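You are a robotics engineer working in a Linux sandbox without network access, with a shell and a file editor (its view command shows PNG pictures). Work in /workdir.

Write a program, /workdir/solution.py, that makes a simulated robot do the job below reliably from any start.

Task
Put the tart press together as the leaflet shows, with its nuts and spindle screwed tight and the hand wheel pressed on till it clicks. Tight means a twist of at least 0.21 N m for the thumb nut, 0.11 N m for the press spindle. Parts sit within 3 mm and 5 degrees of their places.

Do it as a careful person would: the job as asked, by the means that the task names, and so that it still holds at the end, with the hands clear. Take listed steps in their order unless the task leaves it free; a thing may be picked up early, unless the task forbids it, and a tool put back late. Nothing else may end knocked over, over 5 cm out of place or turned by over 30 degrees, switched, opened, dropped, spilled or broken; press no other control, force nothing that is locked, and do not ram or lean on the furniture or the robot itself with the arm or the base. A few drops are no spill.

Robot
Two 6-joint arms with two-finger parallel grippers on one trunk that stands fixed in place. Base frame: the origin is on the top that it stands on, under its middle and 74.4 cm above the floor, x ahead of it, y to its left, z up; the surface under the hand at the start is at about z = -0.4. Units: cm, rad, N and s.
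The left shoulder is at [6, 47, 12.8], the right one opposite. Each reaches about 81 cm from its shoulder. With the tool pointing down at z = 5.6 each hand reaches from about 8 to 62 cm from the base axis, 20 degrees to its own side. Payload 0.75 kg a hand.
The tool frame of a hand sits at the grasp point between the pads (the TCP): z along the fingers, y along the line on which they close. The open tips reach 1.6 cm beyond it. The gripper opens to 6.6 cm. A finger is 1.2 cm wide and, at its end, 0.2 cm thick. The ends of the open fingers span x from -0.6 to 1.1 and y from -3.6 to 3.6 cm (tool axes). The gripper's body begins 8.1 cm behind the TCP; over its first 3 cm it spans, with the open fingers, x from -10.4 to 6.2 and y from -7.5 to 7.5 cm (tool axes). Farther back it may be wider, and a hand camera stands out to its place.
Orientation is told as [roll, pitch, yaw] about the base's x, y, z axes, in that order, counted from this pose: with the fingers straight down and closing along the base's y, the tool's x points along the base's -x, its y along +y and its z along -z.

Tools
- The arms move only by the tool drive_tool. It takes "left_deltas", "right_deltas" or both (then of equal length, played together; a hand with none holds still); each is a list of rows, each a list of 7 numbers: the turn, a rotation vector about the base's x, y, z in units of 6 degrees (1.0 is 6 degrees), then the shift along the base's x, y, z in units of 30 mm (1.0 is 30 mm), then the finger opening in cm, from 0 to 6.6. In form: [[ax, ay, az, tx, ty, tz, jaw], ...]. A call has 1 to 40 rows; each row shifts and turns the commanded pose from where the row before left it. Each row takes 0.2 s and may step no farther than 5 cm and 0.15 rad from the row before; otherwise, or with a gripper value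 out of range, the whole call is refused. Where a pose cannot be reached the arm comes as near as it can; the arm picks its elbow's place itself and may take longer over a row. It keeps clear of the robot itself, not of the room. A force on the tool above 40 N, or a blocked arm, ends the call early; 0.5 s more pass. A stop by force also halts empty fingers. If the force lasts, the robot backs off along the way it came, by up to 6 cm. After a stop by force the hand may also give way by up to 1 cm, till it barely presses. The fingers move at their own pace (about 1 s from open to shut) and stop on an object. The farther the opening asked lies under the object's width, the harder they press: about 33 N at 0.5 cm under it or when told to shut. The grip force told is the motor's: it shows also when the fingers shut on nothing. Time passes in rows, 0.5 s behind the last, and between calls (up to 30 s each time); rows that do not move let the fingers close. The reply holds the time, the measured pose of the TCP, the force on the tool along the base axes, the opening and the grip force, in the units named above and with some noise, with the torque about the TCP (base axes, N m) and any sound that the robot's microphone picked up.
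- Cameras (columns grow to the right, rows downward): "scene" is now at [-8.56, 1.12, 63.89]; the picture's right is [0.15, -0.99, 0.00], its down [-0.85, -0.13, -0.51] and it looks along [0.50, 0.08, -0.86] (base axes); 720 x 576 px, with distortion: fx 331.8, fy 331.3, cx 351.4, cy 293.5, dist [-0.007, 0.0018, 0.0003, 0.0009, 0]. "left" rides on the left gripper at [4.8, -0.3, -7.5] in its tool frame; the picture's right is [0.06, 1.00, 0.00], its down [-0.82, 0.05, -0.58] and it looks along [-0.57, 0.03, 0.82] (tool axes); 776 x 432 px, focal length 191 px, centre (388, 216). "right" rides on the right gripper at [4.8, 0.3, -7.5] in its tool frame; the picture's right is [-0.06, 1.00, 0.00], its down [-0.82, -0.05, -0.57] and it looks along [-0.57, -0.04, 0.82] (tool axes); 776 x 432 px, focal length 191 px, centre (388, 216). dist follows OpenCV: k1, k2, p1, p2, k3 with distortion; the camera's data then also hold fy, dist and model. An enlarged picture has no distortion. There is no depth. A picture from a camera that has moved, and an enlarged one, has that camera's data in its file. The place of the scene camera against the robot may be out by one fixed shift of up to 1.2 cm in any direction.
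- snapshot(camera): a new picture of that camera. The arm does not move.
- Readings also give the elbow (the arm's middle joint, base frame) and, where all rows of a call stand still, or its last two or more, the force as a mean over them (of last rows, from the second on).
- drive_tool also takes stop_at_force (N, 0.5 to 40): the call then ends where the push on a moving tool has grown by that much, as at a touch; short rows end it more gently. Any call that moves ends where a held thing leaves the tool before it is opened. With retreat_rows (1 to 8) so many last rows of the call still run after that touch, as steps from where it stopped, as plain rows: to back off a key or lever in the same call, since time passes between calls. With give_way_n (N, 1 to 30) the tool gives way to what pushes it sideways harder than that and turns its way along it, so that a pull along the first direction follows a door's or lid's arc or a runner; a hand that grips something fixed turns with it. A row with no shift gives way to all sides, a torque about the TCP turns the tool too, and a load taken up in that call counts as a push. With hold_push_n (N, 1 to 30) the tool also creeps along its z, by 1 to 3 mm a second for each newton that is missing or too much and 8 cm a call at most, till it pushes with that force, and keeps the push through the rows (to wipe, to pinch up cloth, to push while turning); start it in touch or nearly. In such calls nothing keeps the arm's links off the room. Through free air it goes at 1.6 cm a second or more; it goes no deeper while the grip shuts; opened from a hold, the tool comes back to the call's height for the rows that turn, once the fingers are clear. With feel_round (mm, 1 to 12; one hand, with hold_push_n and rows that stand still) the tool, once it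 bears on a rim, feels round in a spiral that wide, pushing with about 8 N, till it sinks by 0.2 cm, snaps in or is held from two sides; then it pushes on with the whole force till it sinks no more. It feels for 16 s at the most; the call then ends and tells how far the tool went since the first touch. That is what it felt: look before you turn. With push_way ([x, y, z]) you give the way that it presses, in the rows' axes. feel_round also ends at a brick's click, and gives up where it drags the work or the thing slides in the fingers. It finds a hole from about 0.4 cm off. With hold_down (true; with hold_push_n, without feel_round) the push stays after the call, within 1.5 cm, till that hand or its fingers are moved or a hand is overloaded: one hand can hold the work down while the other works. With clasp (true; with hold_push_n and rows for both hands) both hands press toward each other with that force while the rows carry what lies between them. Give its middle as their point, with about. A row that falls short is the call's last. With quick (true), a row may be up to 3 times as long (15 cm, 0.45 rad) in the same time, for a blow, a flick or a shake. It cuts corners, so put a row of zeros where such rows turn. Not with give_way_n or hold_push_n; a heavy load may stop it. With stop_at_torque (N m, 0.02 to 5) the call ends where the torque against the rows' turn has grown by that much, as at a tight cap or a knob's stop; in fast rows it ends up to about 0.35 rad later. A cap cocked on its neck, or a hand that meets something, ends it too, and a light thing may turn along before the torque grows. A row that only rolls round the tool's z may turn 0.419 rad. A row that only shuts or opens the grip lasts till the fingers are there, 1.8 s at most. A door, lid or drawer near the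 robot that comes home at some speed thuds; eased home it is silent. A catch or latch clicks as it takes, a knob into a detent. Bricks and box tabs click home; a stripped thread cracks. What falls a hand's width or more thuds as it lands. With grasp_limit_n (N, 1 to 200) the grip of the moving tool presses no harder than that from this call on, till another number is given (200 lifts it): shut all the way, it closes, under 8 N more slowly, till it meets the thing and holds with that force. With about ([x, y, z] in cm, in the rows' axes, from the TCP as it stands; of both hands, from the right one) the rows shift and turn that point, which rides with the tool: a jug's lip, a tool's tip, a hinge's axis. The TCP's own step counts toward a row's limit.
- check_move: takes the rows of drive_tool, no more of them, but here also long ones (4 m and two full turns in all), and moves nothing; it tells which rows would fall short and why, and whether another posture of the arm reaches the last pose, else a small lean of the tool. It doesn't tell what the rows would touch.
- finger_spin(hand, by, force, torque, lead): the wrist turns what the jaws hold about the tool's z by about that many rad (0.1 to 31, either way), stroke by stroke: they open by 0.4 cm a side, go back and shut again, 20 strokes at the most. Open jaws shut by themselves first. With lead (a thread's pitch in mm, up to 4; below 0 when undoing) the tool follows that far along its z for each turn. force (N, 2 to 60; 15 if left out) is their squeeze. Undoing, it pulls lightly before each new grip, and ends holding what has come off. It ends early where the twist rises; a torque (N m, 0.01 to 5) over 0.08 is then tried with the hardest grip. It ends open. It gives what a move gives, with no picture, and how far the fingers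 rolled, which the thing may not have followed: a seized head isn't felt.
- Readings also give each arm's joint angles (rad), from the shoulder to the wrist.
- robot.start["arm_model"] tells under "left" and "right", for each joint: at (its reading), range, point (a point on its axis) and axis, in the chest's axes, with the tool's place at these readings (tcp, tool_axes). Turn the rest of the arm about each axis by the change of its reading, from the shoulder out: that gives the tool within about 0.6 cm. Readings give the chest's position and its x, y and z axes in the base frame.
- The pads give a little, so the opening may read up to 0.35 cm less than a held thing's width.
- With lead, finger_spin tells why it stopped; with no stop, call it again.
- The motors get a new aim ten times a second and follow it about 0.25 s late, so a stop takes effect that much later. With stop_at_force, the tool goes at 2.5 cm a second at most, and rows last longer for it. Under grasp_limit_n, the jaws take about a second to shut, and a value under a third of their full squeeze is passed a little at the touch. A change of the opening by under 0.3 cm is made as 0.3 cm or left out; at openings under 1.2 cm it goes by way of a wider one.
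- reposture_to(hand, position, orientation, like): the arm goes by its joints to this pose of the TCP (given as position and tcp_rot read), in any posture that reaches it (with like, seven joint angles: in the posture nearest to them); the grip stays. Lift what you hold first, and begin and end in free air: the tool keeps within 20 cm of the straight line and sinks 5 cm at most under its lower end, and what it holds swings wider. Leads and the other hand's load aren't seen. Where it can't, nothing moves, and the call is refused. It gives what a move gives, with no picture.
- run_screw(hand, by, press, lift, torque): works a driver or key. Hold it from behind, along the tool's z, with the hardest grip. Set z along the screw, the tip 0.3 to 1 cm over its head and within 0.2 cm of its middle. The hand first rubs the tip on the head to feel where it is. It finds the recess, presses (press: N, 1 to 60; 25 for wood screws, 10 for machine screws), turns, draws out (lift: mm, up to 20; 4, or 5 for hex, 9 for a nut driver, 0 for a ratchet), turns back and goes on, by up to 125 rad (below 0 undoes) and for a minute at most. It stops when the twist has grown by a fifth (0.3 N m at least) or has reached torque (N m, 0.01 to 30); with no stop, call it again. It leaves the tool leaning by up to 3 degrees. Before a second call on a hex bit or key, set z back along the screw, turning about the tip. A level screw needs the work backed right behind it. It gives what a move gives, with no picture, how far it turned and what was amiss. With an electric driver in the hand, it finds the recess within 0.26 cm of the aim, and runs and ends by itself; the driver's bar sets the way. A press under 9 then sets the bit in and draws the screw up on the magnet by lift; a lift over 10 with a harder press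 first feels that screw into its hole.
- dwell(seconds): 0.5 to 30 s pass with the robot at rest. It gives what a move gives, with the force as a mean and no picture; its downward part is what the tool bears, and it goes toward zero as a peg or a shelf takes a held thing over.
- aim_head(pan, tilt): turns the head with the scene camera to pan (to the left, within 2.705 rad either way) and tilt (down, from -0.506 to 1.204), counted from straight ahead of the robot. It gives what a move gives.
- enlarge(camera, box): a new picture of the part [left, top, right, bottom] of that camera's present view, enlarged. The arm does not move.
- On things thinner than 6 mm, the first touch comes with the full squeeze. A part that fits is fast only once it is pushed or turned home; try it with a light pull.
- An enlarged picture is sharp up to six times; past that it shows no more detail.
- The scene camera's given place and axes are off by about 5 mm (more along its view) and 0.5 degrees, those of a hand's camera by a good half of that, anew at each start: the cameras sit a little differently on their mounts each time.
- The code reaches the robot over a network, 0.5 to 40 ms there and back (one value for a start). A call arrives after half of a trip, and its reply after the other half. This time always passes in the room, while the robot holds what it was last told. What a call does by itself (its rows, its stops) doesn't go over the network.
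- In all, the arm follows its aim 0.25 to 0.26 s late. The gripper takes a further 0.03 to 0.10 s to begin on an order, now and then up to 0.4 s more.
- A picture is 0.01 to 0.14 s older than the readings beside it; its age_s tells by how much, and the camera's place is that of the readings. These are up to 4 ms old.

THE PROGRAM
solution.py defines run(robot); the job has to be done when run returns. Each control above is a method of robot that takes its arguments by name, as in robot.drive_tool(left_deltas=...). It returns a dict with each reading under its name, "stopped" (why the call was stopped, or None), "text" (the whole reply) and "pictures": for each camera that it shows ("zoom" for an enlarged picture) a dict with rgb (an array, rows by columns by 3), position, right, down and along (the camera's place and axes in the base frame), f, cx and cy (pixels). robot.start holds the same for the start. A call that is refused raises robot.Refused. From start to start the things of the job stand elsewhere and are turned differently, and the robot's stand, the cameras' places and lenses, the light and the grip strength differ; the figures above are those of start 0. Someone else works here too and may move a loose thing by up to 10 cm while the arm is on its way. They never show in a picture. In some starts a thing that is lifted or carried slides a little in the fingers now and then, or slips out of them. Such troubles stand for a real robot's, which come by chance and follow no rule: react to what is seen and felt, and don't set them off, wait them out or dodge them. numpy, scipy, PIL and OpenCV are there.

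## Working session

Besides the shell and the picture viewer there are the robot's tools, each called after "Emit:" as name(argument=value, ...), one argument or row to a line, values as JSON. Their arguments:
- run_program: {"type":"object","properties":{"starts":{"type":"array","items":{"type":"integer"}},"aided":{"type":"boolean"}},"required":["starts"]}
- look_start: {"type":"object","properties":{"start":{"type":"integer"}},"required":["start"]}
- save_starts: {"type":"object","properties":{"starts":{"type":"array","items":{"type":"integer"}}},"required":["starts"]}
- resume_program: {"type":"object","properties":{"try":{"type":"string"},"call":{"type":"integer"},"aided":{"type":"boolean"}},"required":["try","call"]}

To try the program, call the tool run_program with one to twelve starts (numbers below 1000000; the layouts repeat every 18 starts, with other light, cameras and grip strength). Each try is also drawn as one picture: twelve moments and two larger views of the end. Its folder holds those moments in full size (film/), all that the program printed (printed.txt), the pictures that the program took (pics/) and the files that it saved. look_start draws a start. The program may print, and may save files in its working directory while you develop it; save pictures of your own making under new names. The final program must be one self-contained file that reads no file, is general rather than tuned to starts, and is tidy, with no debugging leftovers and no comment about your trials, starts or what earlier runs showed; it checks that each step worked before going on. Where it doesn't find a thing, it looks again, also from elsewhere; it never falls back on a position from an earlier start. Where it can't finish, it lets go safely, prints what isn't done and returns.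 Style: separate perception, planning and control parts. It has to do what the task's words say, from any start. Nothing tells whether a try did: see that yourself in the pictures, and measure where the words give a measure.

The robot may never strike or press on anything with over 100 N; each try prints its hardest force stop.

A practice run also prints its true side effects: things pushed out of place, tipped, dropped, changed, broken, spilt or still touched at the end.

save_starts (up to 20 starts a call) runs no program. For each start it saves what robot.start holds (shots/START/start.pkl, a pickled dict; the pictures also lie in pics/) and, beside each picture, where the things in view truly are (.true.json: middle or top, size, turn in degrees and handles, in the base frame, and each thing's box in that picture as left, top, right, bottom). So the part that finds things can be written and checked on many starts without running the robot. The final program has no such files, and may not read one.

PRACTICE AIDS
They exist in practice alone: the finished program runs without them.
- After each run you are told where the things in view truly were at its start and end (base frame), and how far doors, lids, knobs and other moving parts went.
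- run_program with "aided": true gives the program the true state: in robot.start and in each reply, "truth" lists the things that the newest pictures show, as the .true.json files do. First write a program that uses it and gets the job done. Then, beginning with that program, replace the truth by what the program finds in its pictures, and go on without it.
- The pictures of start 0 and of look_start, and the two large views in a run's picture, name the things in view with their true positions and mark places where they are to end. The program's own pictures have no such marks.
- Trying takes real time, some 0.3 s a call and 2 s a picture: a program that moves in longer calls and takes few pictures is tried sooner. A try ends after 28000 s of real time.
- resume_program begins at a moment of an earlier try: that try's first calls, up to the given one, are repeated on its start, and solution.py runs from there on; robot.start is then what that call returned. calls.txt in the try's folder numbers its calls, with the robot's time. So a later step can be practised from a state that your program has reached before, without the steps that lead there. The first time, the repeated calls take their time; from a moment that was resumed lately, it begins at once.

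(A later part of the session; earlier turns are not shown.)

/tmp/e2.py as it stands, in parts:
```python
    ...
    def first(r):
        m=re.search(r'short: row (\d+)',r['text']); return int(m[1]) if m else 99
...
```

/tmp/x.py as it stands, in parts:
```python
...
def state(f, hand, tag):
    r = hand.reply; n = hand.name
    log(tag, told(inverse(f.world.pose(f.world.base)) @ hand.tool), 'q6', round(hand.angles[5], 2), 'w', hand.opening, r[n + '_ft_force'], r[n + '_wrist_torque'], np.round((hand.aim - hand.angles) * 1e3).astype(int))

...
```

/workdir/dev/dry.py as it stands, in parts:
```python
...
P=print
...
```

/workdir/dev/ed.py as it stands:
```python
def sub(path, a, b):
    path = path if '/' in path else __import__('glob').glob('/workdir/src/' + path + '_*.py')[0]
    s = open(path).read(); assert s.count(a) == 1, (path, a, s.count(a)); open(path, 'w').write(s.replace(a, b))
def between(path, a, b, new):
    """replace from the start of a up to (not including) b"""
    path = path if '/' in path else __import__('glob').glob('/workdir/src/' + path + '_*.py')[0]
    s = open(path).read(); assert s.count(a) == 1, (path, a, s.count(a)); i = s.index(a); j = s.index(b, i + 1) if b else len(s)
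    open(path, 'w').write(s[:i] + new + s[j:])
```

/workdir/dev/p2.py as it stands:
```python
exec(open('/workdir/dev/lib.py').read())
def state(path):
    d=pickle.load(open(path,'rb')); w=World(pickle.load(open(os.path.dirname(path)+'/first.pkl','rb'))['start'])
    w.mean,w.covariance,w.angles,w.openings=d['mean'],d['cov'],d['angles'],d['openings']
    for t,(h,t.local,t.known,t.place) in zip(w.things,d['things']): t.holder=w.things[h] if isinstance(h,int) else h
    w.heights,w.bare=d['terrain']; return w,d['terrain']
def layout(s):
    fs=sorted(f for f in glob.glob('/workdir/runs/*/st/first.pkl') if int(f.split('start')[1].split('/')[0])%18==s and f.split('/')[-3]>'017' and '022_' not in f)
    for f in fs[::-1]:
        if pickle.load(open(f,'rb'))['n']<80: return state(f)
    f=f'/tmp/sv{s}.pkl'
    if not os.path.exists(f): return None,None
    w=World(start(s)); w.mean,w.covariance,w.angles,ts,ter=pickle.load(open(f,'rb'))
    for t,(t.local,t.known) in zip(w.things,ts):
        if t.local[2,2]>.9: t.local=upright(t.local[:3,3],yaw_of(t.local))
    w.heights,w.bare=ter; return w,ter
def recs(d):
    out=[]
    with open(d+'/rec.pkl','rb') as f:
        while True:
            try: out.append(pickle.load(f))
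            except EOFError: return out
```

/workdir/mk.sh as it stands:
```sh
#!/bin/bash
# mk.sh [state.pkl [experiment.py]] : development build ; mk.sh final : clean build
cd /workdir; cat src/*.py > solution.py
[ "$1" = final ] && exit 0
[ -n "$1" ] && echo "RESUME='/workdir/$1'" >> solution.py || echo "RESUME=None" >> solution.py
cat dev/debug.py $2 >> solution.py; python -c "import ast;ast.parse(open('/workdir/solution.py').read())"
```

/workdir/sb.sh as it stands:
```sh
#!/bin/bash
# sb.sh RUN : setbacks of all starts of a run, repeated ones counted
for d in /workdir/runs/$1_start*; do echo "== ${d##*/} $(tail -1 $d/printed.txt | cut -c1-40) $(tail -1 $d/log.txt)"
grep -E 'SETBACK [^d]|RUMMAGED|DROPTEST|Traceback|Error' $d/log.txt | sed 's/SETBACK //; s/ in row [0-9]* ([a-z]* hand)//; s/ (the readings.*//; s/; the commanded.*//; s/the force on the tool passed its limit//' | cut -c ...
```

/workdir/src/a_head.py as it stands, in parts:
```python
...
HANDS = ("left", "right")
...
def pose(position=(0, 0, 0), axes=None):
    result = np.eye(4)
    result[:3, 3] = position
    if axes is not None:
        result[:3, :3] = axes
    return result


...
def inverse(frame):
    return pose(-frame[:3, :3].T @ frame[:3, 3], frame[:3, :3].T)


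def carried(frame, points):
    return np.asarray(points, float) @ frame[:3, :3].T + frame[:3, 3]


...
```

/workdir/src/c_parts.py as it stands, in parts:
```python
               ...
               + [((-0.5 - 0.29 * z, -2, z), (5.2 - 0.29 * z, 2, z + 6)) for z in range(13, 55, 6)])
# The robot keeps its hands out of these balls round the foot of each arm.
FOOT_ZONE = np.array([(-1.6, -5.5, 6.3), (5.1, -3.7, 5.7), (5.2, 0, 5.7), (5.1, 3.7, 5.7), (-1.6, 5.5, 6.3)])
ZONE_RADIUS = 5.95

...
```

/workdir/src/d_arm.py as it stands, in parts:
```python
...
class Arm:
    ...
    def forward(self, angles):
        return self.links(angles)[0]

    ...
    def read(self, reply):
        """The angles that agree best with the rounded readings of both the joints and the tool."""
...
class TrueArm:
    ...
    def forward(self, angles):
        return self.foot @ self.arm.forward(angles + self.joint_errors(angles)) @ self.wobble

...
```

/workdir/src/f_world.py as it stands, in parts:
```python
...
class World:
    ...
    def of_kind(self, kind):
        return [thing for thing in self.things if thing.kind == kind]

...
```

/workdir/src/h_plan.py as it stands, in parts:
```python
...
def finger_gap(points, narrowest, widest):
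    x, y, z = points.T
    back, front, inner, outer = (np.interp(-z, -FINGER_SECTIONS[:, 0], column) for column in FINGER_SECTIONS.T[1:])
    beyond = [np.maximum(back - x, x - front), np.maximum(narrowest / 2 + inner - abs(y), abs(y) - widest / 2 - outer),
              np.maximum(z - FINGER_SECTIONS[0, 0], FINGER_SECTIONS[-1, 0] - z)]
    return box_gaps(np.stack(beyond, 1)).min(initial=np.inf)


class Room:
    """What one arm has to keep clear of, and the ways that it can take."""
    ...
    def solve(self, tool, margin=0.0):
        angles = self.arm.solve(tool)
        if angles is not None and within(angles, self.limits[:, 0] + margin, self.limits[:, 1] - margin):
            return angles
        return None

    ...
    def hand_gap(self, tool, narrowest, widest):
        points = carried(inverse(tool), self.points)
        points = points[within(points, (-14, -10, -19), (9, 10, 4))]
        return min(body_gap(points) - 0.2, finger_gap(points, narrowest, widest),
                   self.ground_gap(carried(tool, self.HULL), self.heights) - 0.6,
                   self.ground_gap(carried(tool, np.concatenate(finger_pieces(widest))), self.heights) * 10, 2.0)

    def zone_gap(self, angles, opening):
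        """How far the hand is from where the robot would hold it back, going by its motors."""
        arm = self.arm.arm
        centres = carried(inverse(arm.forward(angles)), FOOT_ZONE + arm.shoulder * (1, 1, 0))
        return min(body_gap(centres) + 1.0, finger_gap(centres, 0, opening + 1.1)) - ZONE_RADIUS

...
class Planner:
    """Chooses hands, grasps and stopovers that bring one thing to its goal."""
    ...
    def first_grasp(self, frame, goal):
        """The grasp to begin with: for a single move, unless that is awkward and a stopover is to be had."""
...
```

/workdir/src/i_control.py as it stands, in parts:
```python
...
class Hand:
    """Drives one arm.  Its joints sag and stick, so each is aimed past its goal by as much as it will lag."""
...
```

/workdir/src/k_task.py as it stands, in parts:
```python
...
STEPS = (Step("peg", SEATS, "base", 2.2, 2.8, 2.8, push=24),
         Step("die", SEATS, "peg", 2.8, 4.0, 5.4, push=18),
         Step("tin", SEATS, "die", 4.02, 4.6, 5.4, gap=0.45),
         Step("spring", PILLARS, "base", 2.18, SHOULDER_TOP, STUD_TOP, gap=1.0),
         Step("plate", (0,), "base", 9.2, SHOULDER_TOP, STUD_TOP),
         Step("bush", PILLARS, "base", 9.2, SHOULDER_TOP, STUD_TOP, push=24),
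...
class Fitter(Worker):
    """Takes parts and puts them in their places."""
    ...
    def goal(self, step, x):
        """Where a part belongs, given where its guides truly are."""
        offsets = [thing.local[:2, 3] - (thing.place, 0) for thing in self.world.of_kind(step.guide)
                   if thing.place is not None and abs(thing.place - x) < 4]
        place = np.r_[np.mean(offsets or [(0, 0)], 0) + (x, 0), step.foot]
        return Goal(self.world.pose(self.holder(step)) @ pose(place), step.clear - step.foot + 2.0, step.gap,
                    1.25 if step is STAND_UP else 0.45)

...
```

```bash
cd /workdir && cat > /tmp/e.py <<'E'
exec(open('/workdir/dev/ed.py').read())
sub('d','''# The robot keeps its hands out of these balls round the foot of each arm.
''','''# The robot keeps its hands out of these balls round the foot of each arm and of the trunk.
''')
sub('d','''ZONE_RADIUS = 5.95''','''TRUNK_ZONE, ZONE_RADIUS = (-0.7, 0, 3), 5.95''')
sub('h','''FOOT_ZONE + arm.shoulder * (1, 1, 0))''','''[*FOOT_ZONE + arm.shoulder * (1, 1, 0), TRUNK_ZONE])''')
E
python /tmp/e.py && ./mk.sh && cat > /tmp/d6.py <<'E'
import sys
sys.argv=['x']
exec(open('/workdir/dev/dry.py').read())
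for run in ('051_start132','050_start96','047_start84','042_start60'):
    w,_=state(f'/workdir/runs/{run}/st/first.pkl')
    f=Fitter.__new__(Fitter); f.robot=R; f.world=w; f.hands={n:Hand(R,w,n) for n in HANDS}; f.in_doubt=False; f.last_goal=np.zeros(6); out=['']
    t=min(w.of_kind('bush'),key=lambda t:np.linalg.norm(w.pose(t)[:2,3]))
    for o in w.things:
        if o.kind in('peg','die','tin','spring','plate'): o.known=False
    c=Planner(w,t).first_grasp(w.pose(t),f.goal(STEPS[5],9.7))
    room=Room(w,c.hand,[t]); q=room.solve(c.tool); tool=w.arms[c.hand].forward(q)
    P(run,c.hand,c.cost,q.round(2),finger_gap(carried(inverse(tool),[[0,0,3]]),0,4.2+1.1),room.hand_gap(c.tool,2.9,4.2))
E
python /tmp/d6.py
```

```text
Traceback (most recent call last):
  File "/tmp/e.py", line 2, in <module>
    sub('d','''# The robot keeps its hands out of these balls round the foot of each arm.
    ~~~^^^^^^^^^^^^^^^^^^^^^^^^^^^^^^^^^^^^^^^^^^^^^^^^^^^^^^^^^^^^^^^^^^^^^^^^^^^^^^^^^^
  File "<string>", line 3, in sub
AssertionError: ('/workdir/src/d_arm.py', '# The robot keeps its hands out of these balls round the foot of each arm.\n', 0)
python3.13: can't open file '/tmp/d6.py': [Errno 2] No such file or directory
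```

```bash
cd /workdir && sed -i "s/sub('d'/sub('c'/" /tmp/e.py && python /tmp/e.py && ./mk.sh; cat > /tmp/d6.py <<'E'
import sys
sys.argv=['x']
exec(open('/workdir/dev/dry.py').read())
for run in ('051_start132','050_start96','047_start84','042_start60'):
  for TRUNK_ZONE in ((-.7,0,3),(-20,0,3)):
    w,_=state(f'/workdir/runs/{run}/st/first.pkl')
    f=Fitter.__new__(Fitter); f.robot=R; f.world=w; f.hands={n:Hand(R,w,n) for n in HANDS}; f.in_doubt=False; f.last_goal=np.zeros(6); out=['']
    t=min(w.of_kind('bush'),key=lambda t:np.linalg.norm(w.pose(t)[:2,3]))
    for o in w.things:
        if o.kind in('peg','die','tin','spring','plate'): o.known=False
    c=Planner(w,t).first_grasp(w.pose(t),f.goal(STEPS[5],9.7))
    room=Room(w,c.hand,[t]); q=room.solve(c.tool); tool=w.arms[c.hand].forward(q)
    P(run,c.hand,c.cost,q.round(2),finger_gap(carried(inverse(tool),[[0,0,3]]),0,4.2+1.1),room.hand_gap(c.tool,2.9,4.2))
E
python /tmp/d6.py
```

```text
051_start132 left 2.631236718640427 [-1.33  0.42  1.76 -0.52  1.01 -1.25] 7.213151850632744 1.557643580793499
051_start132 left 2.027595788876325 [-1.45  0.44  1.67 -0.24  1.09  2.03] 5.671866089135976 0.4105400441240524
050_start96 left 1.1501254708555353 [-1.53 -0.15  2.48 -0.03  0.79 -0.03] 22.826822492289317 2.0
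050_start96 left 1.1501254708555353 [-1.53 -0.15  2.48 -0.03  0.79 -0.03] 22.826822492289317 2.0
047_start84 left 2.126004240581321 [-1.45  0.37  1.77 -0.22  0.85 -2.12] 6.620132270018899 1.1064250502819446
047_start84 left 2.06799193814037 [-1.45  0.37  1.77 -0.22  0.85 -2.12] 6.620132270018899 1.1064250502819446
042_start60 left 2.636632548691137 [-1.33  0.42  1.76 -0.52  1.02 -1.25] 7.127554294701468 1.511360905066368
042_start60 left 2.0323003056703417 [-1.45  0.44  1.66 -0.24  1.1   2.03] 5.736187637120532 0.3877485035561618
```

Emit:
run_program(
  starts=[133,134,135,136,137,138,139,142,150,158],
)

```text
start 133: the program ran to its end; ended at 1895 s after 1449 calls; force stops 0; side effects: none; picture: runs/052_start133/film.png
truly, at the start (base frame, cm): tart press base middle [39.8, 10.7, 7.9], turned 62.0 degrees; centring peg middle [0.5, 17.1, 0.4], turned -41.0 degrees; cup die middle [36.1, -24.0, 0.8], turned -165.0 degrees; fluted tart tin middle [36.7, -13.8, 0.6], turned -38.0 degrees; pillar spring middle [48.8, -15.3, 3.0], turned 4.0 degrees; guide bush middle [24.7, -21.2, 0.6], turned -136.0 degrees; shell punch middle [60.3, -17.5, 2.3], turned -118.0 degrees; centring peg middle [44.5, -10.8, 0.4], turned -119.0 degrees; cup die middle [16.7, -30.7, 0.8], turned -116.0 degrees; fluted tart tin middle [18.9, -7.6, 0.6], turned 131.0 degrees; pillar spring middle [36.2, -33.8, 3.0], turned -57.0 degrees; guide bush middle [46.0, -23.2, 0.6], turned 13.0 degrees; shell punch middle [28.0, -29.8, 2.3], turned 105.0 degrees; punch plate middle [22.1, 36.5, 0.1], turned -83.0 degrees; pressure bar middle [18.6, 13.9, 0.1], turned 129.0 degrees; press bridge middle [30.0, 42.3, 0.7], turned -75.0 degrees
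truly, at the end (base frame, cm): tart press base middle [39.8, 10.7, 7.9], turned 62.0 degrees; cup die middle [38.1, 7.4, 3.6], turned -152.0 degrees; fluted tart tin middle [38.0, 7.3, 4.6], turned 92.0 degrees; pillar spring middle [35.2, 2.3, 5.2], turned 26.0 degrees; guide bush middle [35.2, 2.2, 9.9], turned 13.0 degrees; shell punch middle [38.0, 7.5, 9.2], turned -65.0 degrees; cup die middle [41.6, 13.9, 3.6], turned -98.0 degrees; fluted tart tin middle [41.5, 13.9, 4.6], turned 13.0 degrees; pillar spring middle [44.5, 19.3, 5.2], turned -81.0 degrees; guide bush middle [44.4, 19.3, 9.9], turned 102.0 degrees; shell punch middle [41.5, 14.0, 9.2], turned 157.0 degrees; punch plate middle [39.8, 10.7, 9.3], turned -118.0 degrees; pressure bar middle [39.7, 10.7, 11.5], turned 62.0 degrees; press bridge middle [39.8, 10.7, 14.7], turned 62.0 degrees; thumb nut middle [44.4, 19.3, 15.9], turned -133.0 degrees; thumb nut middle [35.2, 2.2, 15.9], turned 69.0 degrees
The press is put together.

start 134: the program ran to its end; ended at 827 s after 590 calls; force stops 0; side effects: none; picture: runs/052_start134/film.png
truly, at the start (base frame, cm): tart press base middle [39.3, 8.0, 8.1], turned -172.0 degrees; centring peg middle [38.9, 19.6, 0.6], turned 41.0 degrees; cup die middle [30.9, -23.2, 1.0], turned -34.0 degrees; fluted tart tin middle [34.4, -7.2, 0.8], turned -103.0 degrees; pillar spring middle [18.8, -13.9, 3.2], turned 120.0 degrees; guide bush middle [45.7, 23.2, 0.8], turned 152.0 degrees; shell punch middle [40.8, -21.9, 2.5], turned -177.0 degrees; centring peg middle [23.4, -12.4, 0.6], turned -75.0 degrees; cup die middle [44.3, -6.3, 1.0], turned -96.0 degrees; fluted tart tin middle [28.8, -37.6, 0.8], turned -57.0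 degrees; pillar spring middle [10.0, -16.2, 3.2], turned -114.0 degrees; guide bush middle [18.7, -1.7, 0.8], turned 11.0 degrees; shell punch middle [19.1, -34.4, 2.5], turned -111.0 degrees; punch plate middle [24.6, 34.1, 0.3], turned -86.0 degrees; pressure bar middle [10.7, 15.6, 0.3], turned -52.0 degrees; press bridge middle [34.4, 39.7, 0.9], turned -96.0 degrees
truly, at the end (base frame, cm): tart press base middle [39.3, 8.0, 8.1], turned -172.0 degrees; cup die middle [43.0, 8.4, 3.8], turned -49.0 degrees; fluted tart tin middle [35.7, 7.4, 4.8], turned -171.0 degrees; pillar spring middle [29.8, 6.5, 5.4], turned 143.0 degrees; guide bush middle [45.7, 23.2, 0.8], turned 152.0 degrees; shell punch middle [40.8, -21.9, 2.5], turned -177.0 degrees; centring peg middle [43.0, 8.4, 2.8], turned -10.0 degrees; cup die middle [35.7, 7.3, 3.8], turned -151.0 degrees; fluted tart tin middle [43.0, 8.4, 4.8], turned 59.0 degrees; pillar spring middle [43.7, 58.9, 1.1], turned 17.0 degrees; guide bush middle [18.7, -1.7, 0.8], turned 11.0 degrees; shell punch middle [19.1, -34.4, 2.5], turned -111.0 degrees; punch plate middle [24.6, 34.1, 0.3], turned -86.0 degrees; pressure bar middle [10.7, 15.6, 0.3], turned -52.0 degrees; press bridge middle [34.4, 39.7, 0.9], turned -96.0 degrees; thumb nut middle [10.4, 28.9, 0.5], turned -173.0 degrees
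Not fitted: spring, plate, bush, bush, punch, punch, bar, bridge, nut, nut, spindle, wheel.

start 135: the program ran to its end; ended at 1693 s after 1304 calls; force stops 0; side effects: none; picture: runs/052_start135/film.png
truly, at the start (base frame, cm): tart press base middle [38.0, 4.1, 7.9], turned -95.0 degrees; centring peg middle [35.0, -12.9, 0.4], turned 76.0 degrees; cup die middle [18.3, -12.4, 0.9], turned 118.0 degrees; fluted tart tin middle [49.1, -9.0, 0.6], turned -117.0 degrees; pillar spring middle [44.8, -22.9, 3.1], turned -39.0 degrees; guide bush middle [44.4, 21.5, 0.7], turned 40.0 degrees; shell punch middle [27.3, -23.9, 2.3], turned -19.0 degrees; centring peg middle [46.5, -2.5, 0.4], turned -10.0 degrees; cup die middle [18.3, -1.9, 0.9], turned 89.0 degrees; fluted tart tin middle [28.6, -14.4, 0.6], turned -87.0 degrees; pillar spring middle [39.3, -17.9, 3.1], turned -72.0 degrees; guide bush middle [51.0, 2.9, 0.7], turned -8.0 degrees; shell punch middle [24.9, -37.3, 2.3], turned 142.0 degrees; punch plate middle [19.5, 32.5, 0.2], turned -166.0 degrees; pressure bar middle [66.1, 35.7, 0.2], turned -50.0 degrees; press bridge middle [38.5, 36.2, 0.8], turned -102.0 degrees
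truly, at the end (base frame, cm): tart press base middle [38.0, 4.1, 7.9], turned -95.0 degrees; cup die middle [38.4, 7.6, 3.7], turned -128.0 degrees; fluted tart tin middle [37.7, 0.3, 4.6], turned -102.0 degrees; pillar spring middle [38.9, 13.7, 5.3], turned -64.0 degrees; guide bush middle [38.9, 13.7, 9.9], turned 76.0 degrees; shell punch middle [37.8, 0.4, 9.2], turned -16.0 degrees; cup die middle [37.7, 0.3, 3.7], turned 122.0 degrees; fluted tart tin middle [38.4, 7.6, 4.6], turned 9.0 degrees; pillar spring middle [37.0, -5.6, 5.3], turned -58.0 degrees; guide bush middle [37.1, -5.6, 10.0], turned -64.0 degrees; shell punch middle [38.4, 7.7, 9.2], turned 120.0 degrees; punch plate middle [38.1, 4.0, 9.4], turned -95.0 degrees; pressure bar middle [38.2, 4.0, 11.6], turned -95.0 degrees; press bridge middle [38.0, 4.1, 14.8], turned 85.0 degrees; thumb nut middle [38.9, 13.7, 16.0], turned -155.0 degrees; thumb nut middle [37.1, -5.6, 16.0], turned -111.0 degrees
The press is put together.

start 136: the program ran to its end; ended at 1681 s after 1297 calls; force stops 0; side effects: none; picture: runs/052_start136/film.png
truly, at the start (base frame, cm): tart press base middle [38.5, 5.2, 8.0], turned -95.0 degrees; centring peg middle [23.2, -8.9, 0.5], turned 168.0 degrees; cup die middle [27.0, -17.0, 0.9], turned 121.0 degrees; fluted tart tin middle [8.2, -10.1, 0.7], turned 178.0 degrees; pillar spring middle [49.0, -33.1, 3.1], turned 104.0 degrees; guide bush middle [50.0, 22.1, 0.7], turned -63.0 degrees; shell punch middle [43.3, -15.2, 2.4], turned -83.0 degrees; centring peg middle [32.1, 35.3, 0.5], turned 52.0 degrees; cup die middle [49.6, 1.4, 0.9], turned -6.0 degrees; fluted tart tin middle [35.9, -39.1, 0.7], turned -13.0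 degrees; pillar spring middle [50.1, -26.7, 3.1], turned 150.0 degrees; guide bush middle [48.9, -5.4, 0.7], turned -139.0 degrees; shell punch middle [38.5, -27.1, 2.4], turned -178.0 degrees; punch plate middle [17.4, 9.4, 0.2], turned -89.0 degrees; pressure bar middle [10.5, 27.7, 0.2], turned -160.0 degrees; press bridge middle [38.7, 34.8, 0.8], turned -97.0 degrees
truly, at the end (base frame, cm): tart press base middle [38.5, 5.2, 8.0], turned -95.0 degrees; cup die middle [38.9, 8.8, 3.7], turned -106.0 degrees; fluted tart tin middle [38.2, 1.5, 4.7], turned -146.0 degrees; pillar spring middle [39.4, 14.9, 5.3], turned -155.0 degrees; guide bush middle [39.4, 14.8, 10.0], turned -81.0 degrees; shell punch middle [38.2, 1.6, 9.3], turned -47.0 degrees; cup die middle [38.2, 1.4, 3.7], turned -13.0 degrees; fluted tart tin middle [39.0, 8.8, 4.7], turned -167.0 degrees; pillar spring middle [37.6, -4.5, 5.3], turned 179.0 degrees; guide bush middle [37.6, -4.4, 10.0], turned -108.0 degrees; shell punch middle [38.8, 8.9, 9.3], turned -142.0 degrees; punch plate middle [38.5, 5.2, 9.4], turned 85.0 degrees; pressure bar middle [38.5, 5.3, 11.6], turned -95.0 degrees; press bridge middle [38.5, 5.3, 14.8], turned 85.0 degrees; thumb nut middle [39.4, 14.8, 16.0], turned 62.0 degrees; thumb nut middle [37.6, -4.5, 16.0], turned 48.0 degrees
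The press is put together.

start 137: the program ran to its end; ended at 1759 s after 1289 calls; force stops 2, the hardest at 40 N; side effects: none; picture: runs/052_start137/film.png
truly, at the start (base frame, cm): tart press base middle [38.6, 2.4, 7.8], turned -95.0 degrees; centring peg middle [45.6, 34.3, 0.4], turned -10.0 degrees; cup die middle [14.5, -24.3, 0.8], turned -73.0 degrees; fluted tart tin middle [24.2, -29.7, 0.5], turned 126.0 degrees; pillar spring middle [38.2, -39.9, 3.0], turned 135.0 degrees; guide bush middle [35.0, -14.3, 0.6], turned -4.0 degrees; shell punch middle [47.1, -18.3, 2.2], turned 56.0 degrees; centring peg middle [26.1, -9.7, 0.4], turned -166.0 degrees; cup die middle [9.9, -11.5, 0.8], turned 51.0 degrees; fluted tart tin middle [24.0, 3.2, 0.5], turned 160.0 degrees; pillar spring middle [30.9, -21.4, 3.0], turned 65.0 degrees; guide bush middle [25.5, 10.7, 0.6], turned 67.0 degrees; shell punch middle [35.3, -30.1, 2.2], turned -87.0 degrees; punch plate middle [12.4, 24.4, 0.1], turned -139.0 degrees; pressure bar middle [50.8, 17.3, 0.1], turned 108.0 degrees; press bridge middle [37.5, 31.1, 0.7], turned -95.0 degrees
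truly, at the end (base frame, cm): tart press base middle [38.7, 2.4, 7.8], turned -95.0 degrees; cup die middle [39.0, 6.2, 3.6], turned 17.0 degrees; fluted tart tin middle [39.0, 6.2, 4.5], turned -118.0 degrees; pillar spring middle [39.5, 12.1, 5.2], turned -117.0 degrees; guide bush middle [37.9, -7.2, 9.8], turned -62.0 degrees; shell punch middle [38.3, -1.3, 9.1], turned 79.0 degrees; cup die middle [38.4, -1.2, 3.6], turned 98.0 degrees; fluted tart tin middle [38.4, -1.1, 4.5], turned 165.0 degrees; pillar spring middle [37.9, -7.3, 5.2], turned 75.0 degrees; guide bush middle [39.5, 12.1, 9.8], turned -8.0 degrees; shell punch middle [39.0, 6.1, 9.1], turned -22.0 degrees; punch plate middle [38.6, 2.4, 9.3], turned 85.0 degrees; pressure bar middle [38.7, 2.3, 11.5], turned 85.0 degrees; press bridge middle [38.6, 2.5, 14.7], turned 85.0 degrees; thumb nut middle [37.9, -7.3, 15.9], turned -166.0 degrees; thumb nut middle [39.4, 12.1, 15.9], turned -151.0 degrees
The press is put together.

start 138: the program ran to its end; ended at 1793 s after 1354 calls; force stops 0; side effects: none; picture: runs/052_start138/film.png
truly, at the start (base frame, cm): tart press base middle [36.7, 9.0, 8.3], turned -88.0 degrees; centring peg middle [45.5, 33.4, 0.8], turned 96.0 degrees; cup die middle [24.2, -8.4, 1.3], turned -85.0 degrees; fluted tart tin middle [33.7, -10.5, 1.0], turned 105.0 degrees; pillar spring middle [26.1, -21.9, 3.5], turned 77.0 degrees; guide bush middle [23.1, 4.4, 1.1], turned 119.0 degrees; shell punch middle [47.8, -26.5, 2.7], turned 87.0 degrees; centring peg middle [46.1, 1.4, 0.8], turned 86.0 degrees; cup die middle [9.4, -17.3, 1.3], turned 73.0 degrees; fluted tart tin middle [45.6, -18.1, 1.0], turned -133.0 degrees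; pillar spring middle [37.5, -31.6, 3.5], turned 41.0 degrees; guide bush middle [8.2, 2.1, 1.1], turned 24.0 degrees; shell punch middle [19.0, -38.1, 2.7], turned -174.0 degrees; punch plate middle [17.3, 28.7, 0.6], turned -11.0 degrees; pressure bar middle [35.0, 29.0, 0.6], turned -86.0 degrees; press bridge middle [26.7, 55.3, 1.2], turned -11.0 degrees
truly, at the end (base frame, cm): tart press base middle [36.7, 9.0, 8.3], turned -88.0 degrees; cup die middle [36.9, 5.2, 4.1], turned -55.0 degrees; fluted tart tin middle [36.6, 12.8, 5.0], turned 37.0 degrees; pillar spring middle [37.0, -0.6, 5.7], turned 83.0 degrees; guide bush middle [37.1, -0.6, 10.3], turned 108.0 degrees; shell punch middle [36.9, 5.3, 9.6], turned -73.0 degrees; cup die middle [36.7, 12.8, 4.1], turned -144.0 degrees; fluted tart tin middle [36.9, 5.3, 5.0], turned -83.0 degrees; pillar spring middle [36.4, 18.7, 5.7], turned 102.0 degrees; guide bush middle [36.4, 18.7, 10.3], turned -117.0 degrees; shell punch middle [36.6, 12.7, 9.6], turned -91.0 degrees; punch plate middle [36.7, 9.0, 9.8], turned -88.0 degrees; pressure bar middle [36.8, 9.1, 12.0], turned 92.0 degrees; press bridge middle [36.8, 9.0, 15.2], turned 92.0 degrees; thumb nut middle [37.1, -0.6, 16.4], turned 66.0 degrees; thumb nut middle [36.4, 18.7, 16.4], turned -25.0 degrees
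The press is put together.

start 139: the program ran to its end; ended at 1523 s after 1234 calls; force stops 0; side effects: none; picture: runs/052_start139/film.png
truly, at the start (base frame, cm): tart press base middle [39.1, 21.2, 7.5], turned -94.0 degrees; centring peg middle [48.0, 15.1, 0.0], turned -74.0 degrees; cup die middle [7.9, -10.3, 0.4], turned 159.0 degrees; fluted tart tin middle [33.1, 1.9, 0.2], turned -88.0 degrees; pillar spring middle [24.9, -16.4, 2.6], turned -90.0 degrees; guide bush middle [37.3, -8.3, 0.2], turned 158.0 degrees; shell punch middle [51.1, 25.4, 1.9], turned -167.0 degrees; centring peg middle [28.1, 11.7, 0.0], turned -112.0 degrees; cup die middle [17.3, 11.3, 0.4], turned -1.0 degrees; fluted tart tin middle [23.6, 18.8, 0.2], turned 72.0 degrees; pillar spring middle [29.5, -6.9, 2.6], turned -23.0 degrees; guide bush middle [29.5, 30.0, 0.2], turned -147.0 degrees; shell punch middle [46.7, -5.0, 1.9], turned -15.0 degrees; punch plate middle [21.2, 62.0, -0.3], turned -12.0 degrees; pressure bar middle [61.1, 54.7, -0.3], turned -95.0 degrees; press bridge middle [39.2, 51.5, 0.3], turned -94.0 degrees
truly, at the end (base frame, cm): tart press base middle [39.1, 21.2, 7.5], turned -94.0 degrees; cup die middle [39.4, 24.9, 3.2], turned -71.0 degrees; fluted tart tin middle [39.4, 25.0, 4.2], turned -86.0 degrees; pillar spring middle [39.8, 31.0, 4.8], turned -22.0 degrees; guide bush middle [38.4, 11.5, 9.5], turned 171.0 degrees; shell punch middle [38.8, 17.5, 8.8], turned 162.0 degrees; cup die middle [38.9, 17.4, 3.2], turned 113.0 degrees; fluted tart tin middle [38.8, 17.5, 4.2], turned 67.0 degrees; pillar spring middle [38.4, 11.6, 4.8], turned -2.0 degrees; guide bush middle [39.8, 30.9, 9.5], turned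 -128.0 degrees; shell punch middle [39.3, 24.9, 8.8], turned 51.0 degrees; punch plate middle [39.1, 21.2, 8.9], turned -94.0 degrees; pressure bar middle [39.1, 21.1, 11.1], turned 86.0 degrees; press bridge middle [39.1, 21.3, 14.3], turned 86.0 degrees; thumb nut middle [38.4, 11.6, 15.5], turned -41.0 degrees; thumb nut middle [39.8, 30.9, 15.5], turned -130.0 degrees
The press is put together.

start 142: the program ran to its end; ended at 1968 s after 1488 calls; force stops 0; side effects: none; picture: runs/052_start142/film.png
truly, at the start (base frame, cm): tart press base middle [35.8, 11.4, 7.8], turned -88.0 degrees; centring peg middle [46.1, 14.5, 0.3], turned 61.0 degrees; cup die middle [65.1, -16.1, 0.8], turned -144.0 degrees; fluted tart tin middle [58.1, -27.0, 0.5], turned 102.0 degrees; pillar spring middle [17.9, 6.9, 2.9], turned 48.0 degrees; guide bush middle [26.5, 1.5, 0.6], turned 65.0 degrees; shell punch middle [35.9, -8.7, 2.2], turned 54.0 degrees; centring peg middle [47.0, 22.0, 0.3], turned -139.0 degrees; cup die middle [16.0, -34.7, 0.8], turned 177.0 degrees; fluted tart tin middle [43.9, -6.4, 0.5], turned 3.0 degrees; pillar spring middle [24.3, -15.5, 2.9], turned 119.0 degrees; guide bush middle [24.7, -21.5, 0.6], turned 110.0 degrees; shell punch middle [16.7, -24.3, 2.2], turned 176.0 degrees; punch plate middle [11.5, 15.1, 0.1], turned 173.0 degrees; pressure bar middle [10.7, 29.4, 0.1], turned -89.0 degrees; press bridge middle [25.8, 44.8, 0.7], turned 75.0 degrees
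truly, at the end (base frame, cm): tart press base middle [35.8, 11.4, 7.8], turned -88.0 degrees; cup die middle [36.0, 7.6, 3.6], turned 117.0 degrees; fluted tart tin middle [35.7, 15.0, 4.5], turned -74.0 degrees; pillar spring middle [36.1, 1.7, 5.1], turned 139.0 degrees; guide bush middle [36.1, 1.6, 9.8], turned 83.0 degrees; shell punch middle [35.9, 7.7, 9.1], turned -118.0 degrees; cup die middle [35.7, 15.0, 3.6], turned -147.0 degrees; fluted tart tin middle [35.9, 7.6, 4.5], turned 55.0 degrees; pillar spring middle [35.6, 21.2, 5.1], turned 162.0 degrees; guide bush middle [35.6, 21.0, 9.8], turned 169.0 degrees; shell punch middle [35.7, 15.1, 9.1], turned -130.0 degrees; punch plate middle [35.8, 11.3, 9.2], turned 92.0 degrees; pressure bar middle [35.8, 11.4, 11.4], turned -88.0 degrees; press bridge middle [35.9, 11.4, 14.7], turned -88.0 degrees; thumb nut middle [36.1, 1.7, 15.9], turned -21.0 degrees; thumb nut middle [35.5, 21.1, 15.9], turned -53.0 degrees
The press is put together.

start 150: the program ran to its end; ended at 1765 s after 1308 calls; force stops 0; side effects: none; picture: runs/052_start150/film.png
truly, at the start (base frame, cm): tart press base middle [39.7, 8.2, 8.0], turned -85.0 degrees; centring peg middle [12.7, 37.1, 0.6], turned -79.0 degrees; cup die middle [26.9, 10.7, 1.0], turned 93.0 degrees; fluted tart tin middle [12.1, -14.2, 0.7], turned 25.0 degrees; pillar spring middle [27.9, -2.3, 3.2], turned 173.0 degrees; guide bush middle [7.5, 4.4, 0.8], turned -98.0 degrees; shell punch middle [33.1, -15.4, 2.4], turned -84.0 degrees; centring peg middle [32.8, 26.1, 0.6], turned 6.0 degrees; cup die middle [40.5, -24.7, 1.0], turned 64.0 degrees; fluted tart tin middle [56.5, -26.3, 0.7], turned 172.0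 degrees; pillar spring middle [40.7, -12.1, 3.2], turned 16.0 degrees; guide bush middle [17.1, 1.2, 0.8], turned 132.0 degrees; shell punch middle [15.7, -31.6, 2.4], turned -108.0 degrees; punch plate middle [26.2, 36.6, 0.3], turned -92.0 degrees; pressure bar middle [51.9, 31.8, 0.3], turned 164.0 degrees; press bridge middle [48.0, 52.6, 0.9], turned -7.0 degrees
truly, at the end (base frame, cm): tart press base middle [39.7, 8.2, 8.0], turned -85.0 degrees; cup die middle [40.1, 4.4, 3.8], turned 92.0 degrees; fluted tart tin middle [40.0, 4.4, 4.7], turned 55.0 degrees; pillar spring middle [38.9, 17.8, 5.4], turned -157.0 degrees; guide bush middle [38.8, 17.8, 10.0], turned 100.0 degrees; shell punch middle [40.1, 4.5, 9.3], turned -17.0 degrees; cup die middle [39.4, 11.9, 3.8], turned 145.0 degrees; fluted tart tin middle [39.5, 11.8, 4.7], turned -101.0 degrees; pillar spring middle [40.5, -1.5, 5.4], turned 16.0 degrees; guide bush middle [40.6, -1.4, 10.0], turned 109.0 degrees; shell punch middle [39.4, 11.9, 9.3], turned -52.0 degrees; punch plate middle [39.7, 8.2, 9.5], turned -85.0 degrees; pressure bar middle [39.7, 8.2, 11.7], turned 95.0 degrees; press bridge middle [39.7, 8.2, 14.9], turned -85.0 degrees; thumb nut middle [40.6, -1.5, 16.1], turned -155.0 degrees; thumb nut middle [38.8, 17.9, 16.1], turned 18.0 degrees
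The press is put together.

start 158: the program ran to its end; ended at 1605 s after 1244 calls; force stops 0; side effects: none; picture: runs/052_start158/film.png
truly, at the start (base frame, cm): tart press base middle [33.1, 13.0, 8.2], turned -92.0 degrees; centring peg middle [16.3, 27.9, 0.7], turned 170.0 degrees; cup die middle [23.9, -13.8, 1.2], turned -146.0 degrees; fluted tart tin middle [60.3, -17.0, 0.9], turned -55.0 degrees; pillar spring middle [26.1, -6.1, 3.4], turned 71.0 degrees; guide bush middle [19.4, 13.3, 1.0], turned 103.0 degrees; shell punch middle [11.2, -2.1, 2.6], turned -80.0 degrees; centring peg middle [23.1, 17.7, 0.7], turned -83.0 degrees; cup die middle [23.1, -30.4, 1.2], turned -76.0 degrees; fluted tart tin middle [40.4, -7.6, 0.9], turned -13.0 degrees; pillar spring middle [17.8, -3.8, 3.4], turned 152.0 degrees; guide bush middle [31.8, -14.6, 1.0], turned -121.0 degrees; shell punch middle [44.9, 3.5, 2.6], turned 175.0 degrees; punch plate middle [21.2, 51.3, 0.5], turned 94.0 degrees; pressure bar middle [38.9, 33.2, 0.5], turned 96.0 degrees; press bridge middle [31.7, 43.6, 1.1], turned -90.0 degrees
truly, at the end (base frame, cm): tart press base middle [33.1, 13.0, 8.2], turned -92.0 degrees; cup die middle [33.0, 9.2, 4.0], turned -121.0 degrees; fluted tart tin middle [33.3, 16.7, 4.9], turned 2.0 degrees; pillar spring middle [32.7, 3.4, 5.6], turned 95.0 degrees; guide bush middle [32.7, 3.2, 10.2], turned -2.0 degrees; shell punch middle [33.2, 16.7, 9.5], turned -80.0 degrees; cup die middle [33.3, 16.6, 4.0], turned -21.0 degrees; fluted tart tin middle [33.0, 9.2, 4.9], turned -8.0 degrees; pillar spring middle [33.5, 22.8, 5.6], turned -175.0 degrees; guide bush middle [33.5, 22.6, 10.2], turned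 -56.0 degrees; shell punch middle [32.9, 9.3, 9.5], turned 165.0 degrees; punch plate middle [33.0, 13.0, 9.7], turned -92.0 degrees; pressure bar middle [33.0, 13.0, 11.9], turned 87.0 degrees; press bridge middle [33.1, 13.0, 15.1], turned -92.0 degrees; thumb nut middle [32.7, 3.3, 16.3], turned 97.0 degrees; thumb nut middle [33.5, 22.7, 16.3], turned 61.0 degrees
The press is put together.
```

```bash
cd /workdir && cp -r src bak/src052 && ./sb.sh 052 && grep -n -A70 "STEP spring 9.7\|STEP spring -9.7" runs/052_start134/log.txt | cut -c1-230 | head -120
```

```text
== 052_start133 The press is put together. 1449|1895 END real 2659 cpu 177 MB 352
  173|243 the die isn't where it was 
== 052_start134 Not fitted: spring, plate, bush, bush, p 590|827 END real 819 cpu 128 MB 352
  426|573 the spring doesn't go home 
  455|615 the spring was missed by the fingers x12
== 052_start135 The press is put together. 1304|1693 END real 2499 cpu 143 MB 347
== 052_start136 The press is put together. 1297|1681 END real 2363 cpu 148 MB 373
  30|64 the left arm has no room x3
== 052_start137 The press is put together. 1289|1759 END real 2607 cpu 153 MB 382
  879|1203 the nut isn't where it was 
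== 052_start138 The press is put together. 1354|1793 END real 2642 cpu 151 MB 351
== 052_start139 The press is put together. 1234|1523 END real 2179 cpu 120 MB 357
== 052_start142 The press is put together. 1488|1968 END real 2795 cpu 174 MB 354
  531|734 the bush isn't where it was 
  705|950 the left arm was stopped: the held thing left the tool 
== 052_start150 The press is put together. 1308|1765 END real 2576 cpu 193 MB 380
  155|212 the left arm was stopped: the held thing left the tool 
  868|1207 the right arm was stopped: the held thing left the tool 
== 052_start158 The press is put together. 1244|1605 END real 2402 cpu 130 MB 356
117:330|433 STEP spring -9.7
118-330|433 take spring left cost 2.6 [187.7 -137.5 71.4 5.3 -23.3 103.1] [-1.4 0.7 1.0 -0.0 1.0 -0.1]
119-332|437   look tool [-0.2 -0.4 0.0 -0.1 0.2 0.1] base 0.00 [-0.0 -0.0 -0.0] spring 0.94 [-0.3 0.3 0.0 0.0 0.0 0.0]
120-337|443   desc 5 to 0.00 got -0.13 [-0.2 -0.1 -0.1 0.1 0.3] [-0.6 0.2 4.3]
121-339|445   took 2.84 14.9
122-341|447   look tool [-0.2 -0.2 -0.0 -0.0 0.1 -0.0] base 0.00 [-0.0 -0.0 -0.0] spring 0.92 [0.0 -1.7 -0.4 -0.7 -0.1 -0.0]
123-343|451   look tool [0.1 -0.3 -0.2 -0.0 -0.1 0.1] base 0.87 [-0.0 -0.1 -0.0] spring 0.90 [0.2 -0.8 -0.9 -0.5 -0.1 -0.0]
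124-348|456   desc 5 to 12.77 got 12.83 [-0.6 -0.2 -0.2 0.1 -0.0] [1.6 -0.2 4.2]
125-349|456   look tool [0.1 -0.0 -0.0 -0.0 -0.0 0.0] base 0.84 [0.1 -0.1 -0.0] spring 0.91 [0.2 -0.6 -0.6 -0.1 -0.1 -0.0]
126-353|460   desc 4 to 11.87 got 11.84 [-0.2 -0.2 -0.2 0.1 0.1] [0.1 -1.7 4.2]
127-366|476   desc 13 to 1.00 got 1.01 [0.5 1.1 0.1 -0.2 0.3] [0.1 -1.8 4.2]
128-370|479   look tool [-0.1 0.3 0.3 0.1 -0.1 0.1] base 0.86 [0.0 -0.1 0.0] spring 0.94 [0.8 -0.9 1.0 -0.9 0.3 0.0]
129-370|479 put spring on base [-96.0 -0.7 22.8 0.1 1.0 14.3]
130:371|481 STEP spring 9.7
131-371|481 take spring left cost 3.1 [99.9 -160.4 71.4 1.5 -23.9 93.7] [-1.5 0.8 1.0 -0.0 1.0 -0.0]
132-373|514   look tool [0.1 -0.1 0.1 0.0 0.1 0.0] base 0.00 [-0.0 0.0 0.0] spring 0.94 [-0.2 0.6 0.0 0.0 0.0 0.0]
133-378|520   desc 5 to 0.00 got 0.06 [1.0 -0.4 -0.3 -0.1 0.1] [-1.1 2.7 3.0]
134-380|522   took 2.80 14.7
135-382|524   look tool [-0.0 0.0 0.0 -0.0 -0.0 0.0] base 0.00 [0.0 -0.0 -0.0] spring 0.94 [0.4 -1.6 -0.7 -0.7 -0.2 0.0]
136-384|528   look tool [-0.3 -0.1 -0.1 0.0 -0.1 0.1] base 0.84 [0.2 0.1 -0.0] spring 0.94 [-0.2 -1.8 -0.8 -0.7 0.1 0.0]
137-389|534   desc 5 to 12.77 got 12.74 [-0.0 -1.1 0.1 -0.0 0.3] [17.6 -15.2 5.8]
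138-390|534   look tool [-0.3 -0.0 0.1 0.1 0.0 0.1] base 0.90 [0.1 0.1 0.0] spring 0.93 [-0.0 -1.1 0.1 -0.3 0.0 0.0]
139-394|538   desc 4 to 11.87 got 11.78 [0.1 -0.7 0.3 0.1 -0.0] [16.3 -15.2 5.0]
140-395|539   desc 1 to 1.00 got 11.60 [-2.6 1.6 0.9 1.1 0.1] [7.1 -5.5 15.5]
141-398|543   desc 2 to 12.77 got 12.52 [-0.2 1.3 0.5 0.6 -0.0] [7.8 -7.7 5.6]
142-399|543   look tool [-0.2 0.2 -0.0 0.0 -0.0 0.0] base 0.85 [0.2 0.0 -0.1] spring 0.92 [-0.1 1.7 0.7 1.3 0.0 0.0]
143-402|546   desc 3 to 11.87 got 11.73 [0.3 0.2 -0.4 -0.4 0.0] [7.9 -7.2 5.2]
144-405|550   desc 3 to 1.00 got 11.60 [-0.1 1.1 0.9 1.1 -0.1] [-5.8 5.0 7.5]
145-410|555   desc 4 to 12.77 got 12.52 [-0.3 1.1 0.8 0.9 -0.0] [3.7 -4.5 4.3]
146-411|555   look tool [-0.2 0.1 0.1 0.1 0.0 0.1] base 0.87 [-0.0 0.1 0.1] spring 0.94 [0.2 -0.2 -1.2 0.4 -0.2 0.1]
147-412|556   desc 1 to 11.87 got 11.87 [-0.3 0.3 0.2 0.4 0.0] [6.5 -5.4 4.0]
148-425|571   desc 13 to 1.00 got 6.12 [-2.5 2.6 0.7 0.7 0.1] [4.0 -5.3 6.4]
149-426|573 SETBACK the spring doesn't go home
150-428|577 STEP recovered
151-431|585   look tool [0.3 0.3 0.1 0.0 -0.0 0.1] base 0.00 [0.0 -0.0 -0.0] spring 0.77 [0.2 -0.2 1.3 -0.2 -0.1 0.0]
152-436|590   desc 5 to 0.60 got 0.63 [-0.2 -0.3 0.1 -0.0 0.1] [2.0 0.8 4.6]
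153-441|595   desc 5 to -0.80 got -0.78 [-0.7 0.6 0.2 0.1 0.2] [1.7 0.3 5.1]
154-444|598   look tool [2.3 -3.0 -0.4 0.1 -0.0 0.3] base 0.00 [0.5 -2.2 -0.3] spring 0.74 [2.0 -1.8 -0.0 0.0 0.1 0.0]
155-444|598 put spring None [448.2 551.9 -0.0 -0.1 0.0 175.1]
156-444|598 take spring left cost 3.1 [449.4 546.1 69.4 -4.9 23.4 102.3] [0.0 0.3 1.8 0.4 1.2 1.1]
157-446|605   look tool [-0.0 -0.4 -0.1 -0.1 0.1 0.0] base 0.00 [-0.1 -0.1 -0.0] spring 0.65 [-0.9 -3.4 -0.0 0.0 -0.0 -0.0]
158-447|605   look tool [0.1 -0.0 -0.2 -0.0 0.0 0.0] base 0.00 [-0.0 -0.0 -0.0] spring 0.92 [3.5 -14.7 -0.1 0.8 0.2 0.0]
159-453|611   desc 5 to 0.00 got -0.01 [0.8 -0.3 0.2 0.1 0.1] [0.4 1.0 4.5]
160-455|615 SETBACK the spring was missed by the fingers
161-458|618 STEP recovered
162-458|618 take spring left cost 3.2 [442.1 563.0 69.3 14.2 18.3 53.9] [0.1 0.1 2.1 0.4 0.7 2.0]
163-460|621   look tool [-0.2 -0.1 -0.2 -0.0 0.1 0.1] base 0.00 [-0.0 -0.0 -0.0] spring 0.92 [-0.0 -4.5 -0.4 0.0 0.0 0.0]
164-467|629   desc 6 to 0.00 got -0.06 [-0.2 0.2 -0.1 -0.0 -0.3] [0.9 0.3 5.8]
165-469|632 SETBACK the spring was missed by the fingers
166-471|634 STEP recovered
167-471|634 take spring left cost 3.4 [450.8 568.5 68.9 -18.3 13.9 141.0] [0.1 0.4 1.6 0.2 1.4 0.7]
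168-473|639   look tool [0.3 -0.3 0.2 -0.0 0.0 0.0] base 0.00 [0.0 0.0 -0.0] spring 0.90 [0.7 -2.1 -0.5 -0.0 -0.0 0.0]
169-478|644   desc 5 to 0.00 got 0.02 [-0.5 -0.9 0.2 0.2 -0.2] [-0.2 -0.6 4.0]
170-480|647 SETBACK the spring was missed by the fingers
171-482|650 STEP recovered
172-482|650 take spring left cost 3.9 [444.9 568.5 68.3 3.1 23.0 82.9] [0.1 0.2 1.9 0.4 1.0 1.5]
173-484|653   look tool [0.2 -0.3 -0.3 0.0 0.0 -0.0] base 0.00 [-0.0 0.0 -0.0] spring 0.92 [-0.4 -1.3 -0.4 -0.0 -0.0 -0.0]
174-490|660   desc 6 to 0.00 got -0.31 [-0.1 1.1 0.3 -0.3 0.1] [0.8 0.7 5.2]
175-492|663 SETBACK the spring was missed by the fingers
176-494|665 STEP recovered
177-494|665 take spring left cost 4.1 [441.9 571.5 67.9 17.2 15.6 44.1] [0.2 0.1 2.1 0.3 0.6 2.2]
178-496|668   look tool [-0.3 0.1 0.2 0.1 -0.0 0.1] base 0.00 [0.0 0.0 0.0] spring 0.91 [-0.1 -0.0 -0.5 -0.1 0.0 -0.0]
179-501|674   desc 5 to 0.00 got -0.09 [-0.1 0.3 0.2 0.0 -0.1] [0.9 -0.1 5.4]
180-503|677 SETBACK the spring was missed by the fingers
181-505|679 STEP recovered
182-505|679 take spring left cost 4.3 [451.0 571.8 67.5 -18.3 14.0 141.0] [0.1 0.4 1.6 0.2 1.4 0.7]
183-507|684   look tool [0.2 -0.3 0.1 0.0 0.0 0.0] base 0.00 [0.0 0.0 0.0] spring 0.92 [0.6 -0.0 -0.5 0.0 -0.0 0.0]
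184-512|689   desc 5 to 0.00 got -0.00 [0.1 -0.4 0.1 -0.1 0.0] [-0.4 0.5 4.3]
185-514|692 SETBACK the spring was missed by the fingers
186-516|695 STEP recovered
187-516|695 take spring left cost 4.8 [445.0 569.7 67.0 3.1 23.0 82.9] [0.1 0.2 1.9 0.4 1.0 1.5]
188-518|698   look tool [0.1 -0.0 -0.4 0.0 -0.0 -0.0] base 0.00 [-0.0 0.0 0.0] spring 0.93 [-0.2 -0.8 -0.3 -0.0 -0.0 -0.0]
189-523|704   desc 5 to 0.00 got -0.01 [0.2 0.9 0.3 -0.1 0.3] [1.8 -0.3 4.9]
190-525|707 SETBACK the spring was missed by the fingers
191-528|710 STEP recovered
192-528|710 take spring left cost 1.8 [446.5 573.1 68.2 -4.3 34.9 -82.4] [0.0 0.3 1.8 0.6 1.2 -2.1]
193-530|719   look tool [-0.1 0.2 -0.0 0.0 -0.0 -0.0] base 0.00 [0.0 0.0 0.0] spring 0.65 [1.0 1.2 -0.1 0.8 -2.3 0.0]
194-531|719   look tool [-0.1 -0.0 -0.2 0.0 -0.0 -0.0] base 0.00 [0.0 -0.0 -0.0] spring 0.83 [-0.5 7.8 -1.8 0.5 -1.4 0.0]
195-537|726   desc 5 to 0.00 got -0.04 [-0.1 0.2 0.4 -0.2 0.1] [0.7 0.4 4.7]
196-539|729 SETBACK the spring was missed by the fingers
197-541|732 STEP recovered
198-541|732 take spring left cost 4.0 [448.9 568.2 66.9 -21.0 12.0 -34.4] [0.2 0.5 1.5 0.2 1.5 -2.5]
199-543|736   look tool [0.5 0.3 0.1 -0.0 -0.0 -0.0] base 0.00 [-0.0 0.0 0.0] spring 0.77 [-1.3 -3.4 -0.8 0.4 0.1 0.0]
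200-549|742   desc 6 to 0.00 got -0.11 [1.0 -0.6 0.0 -0.3 -0.0] [-1.3 -0.6 3.1]
```

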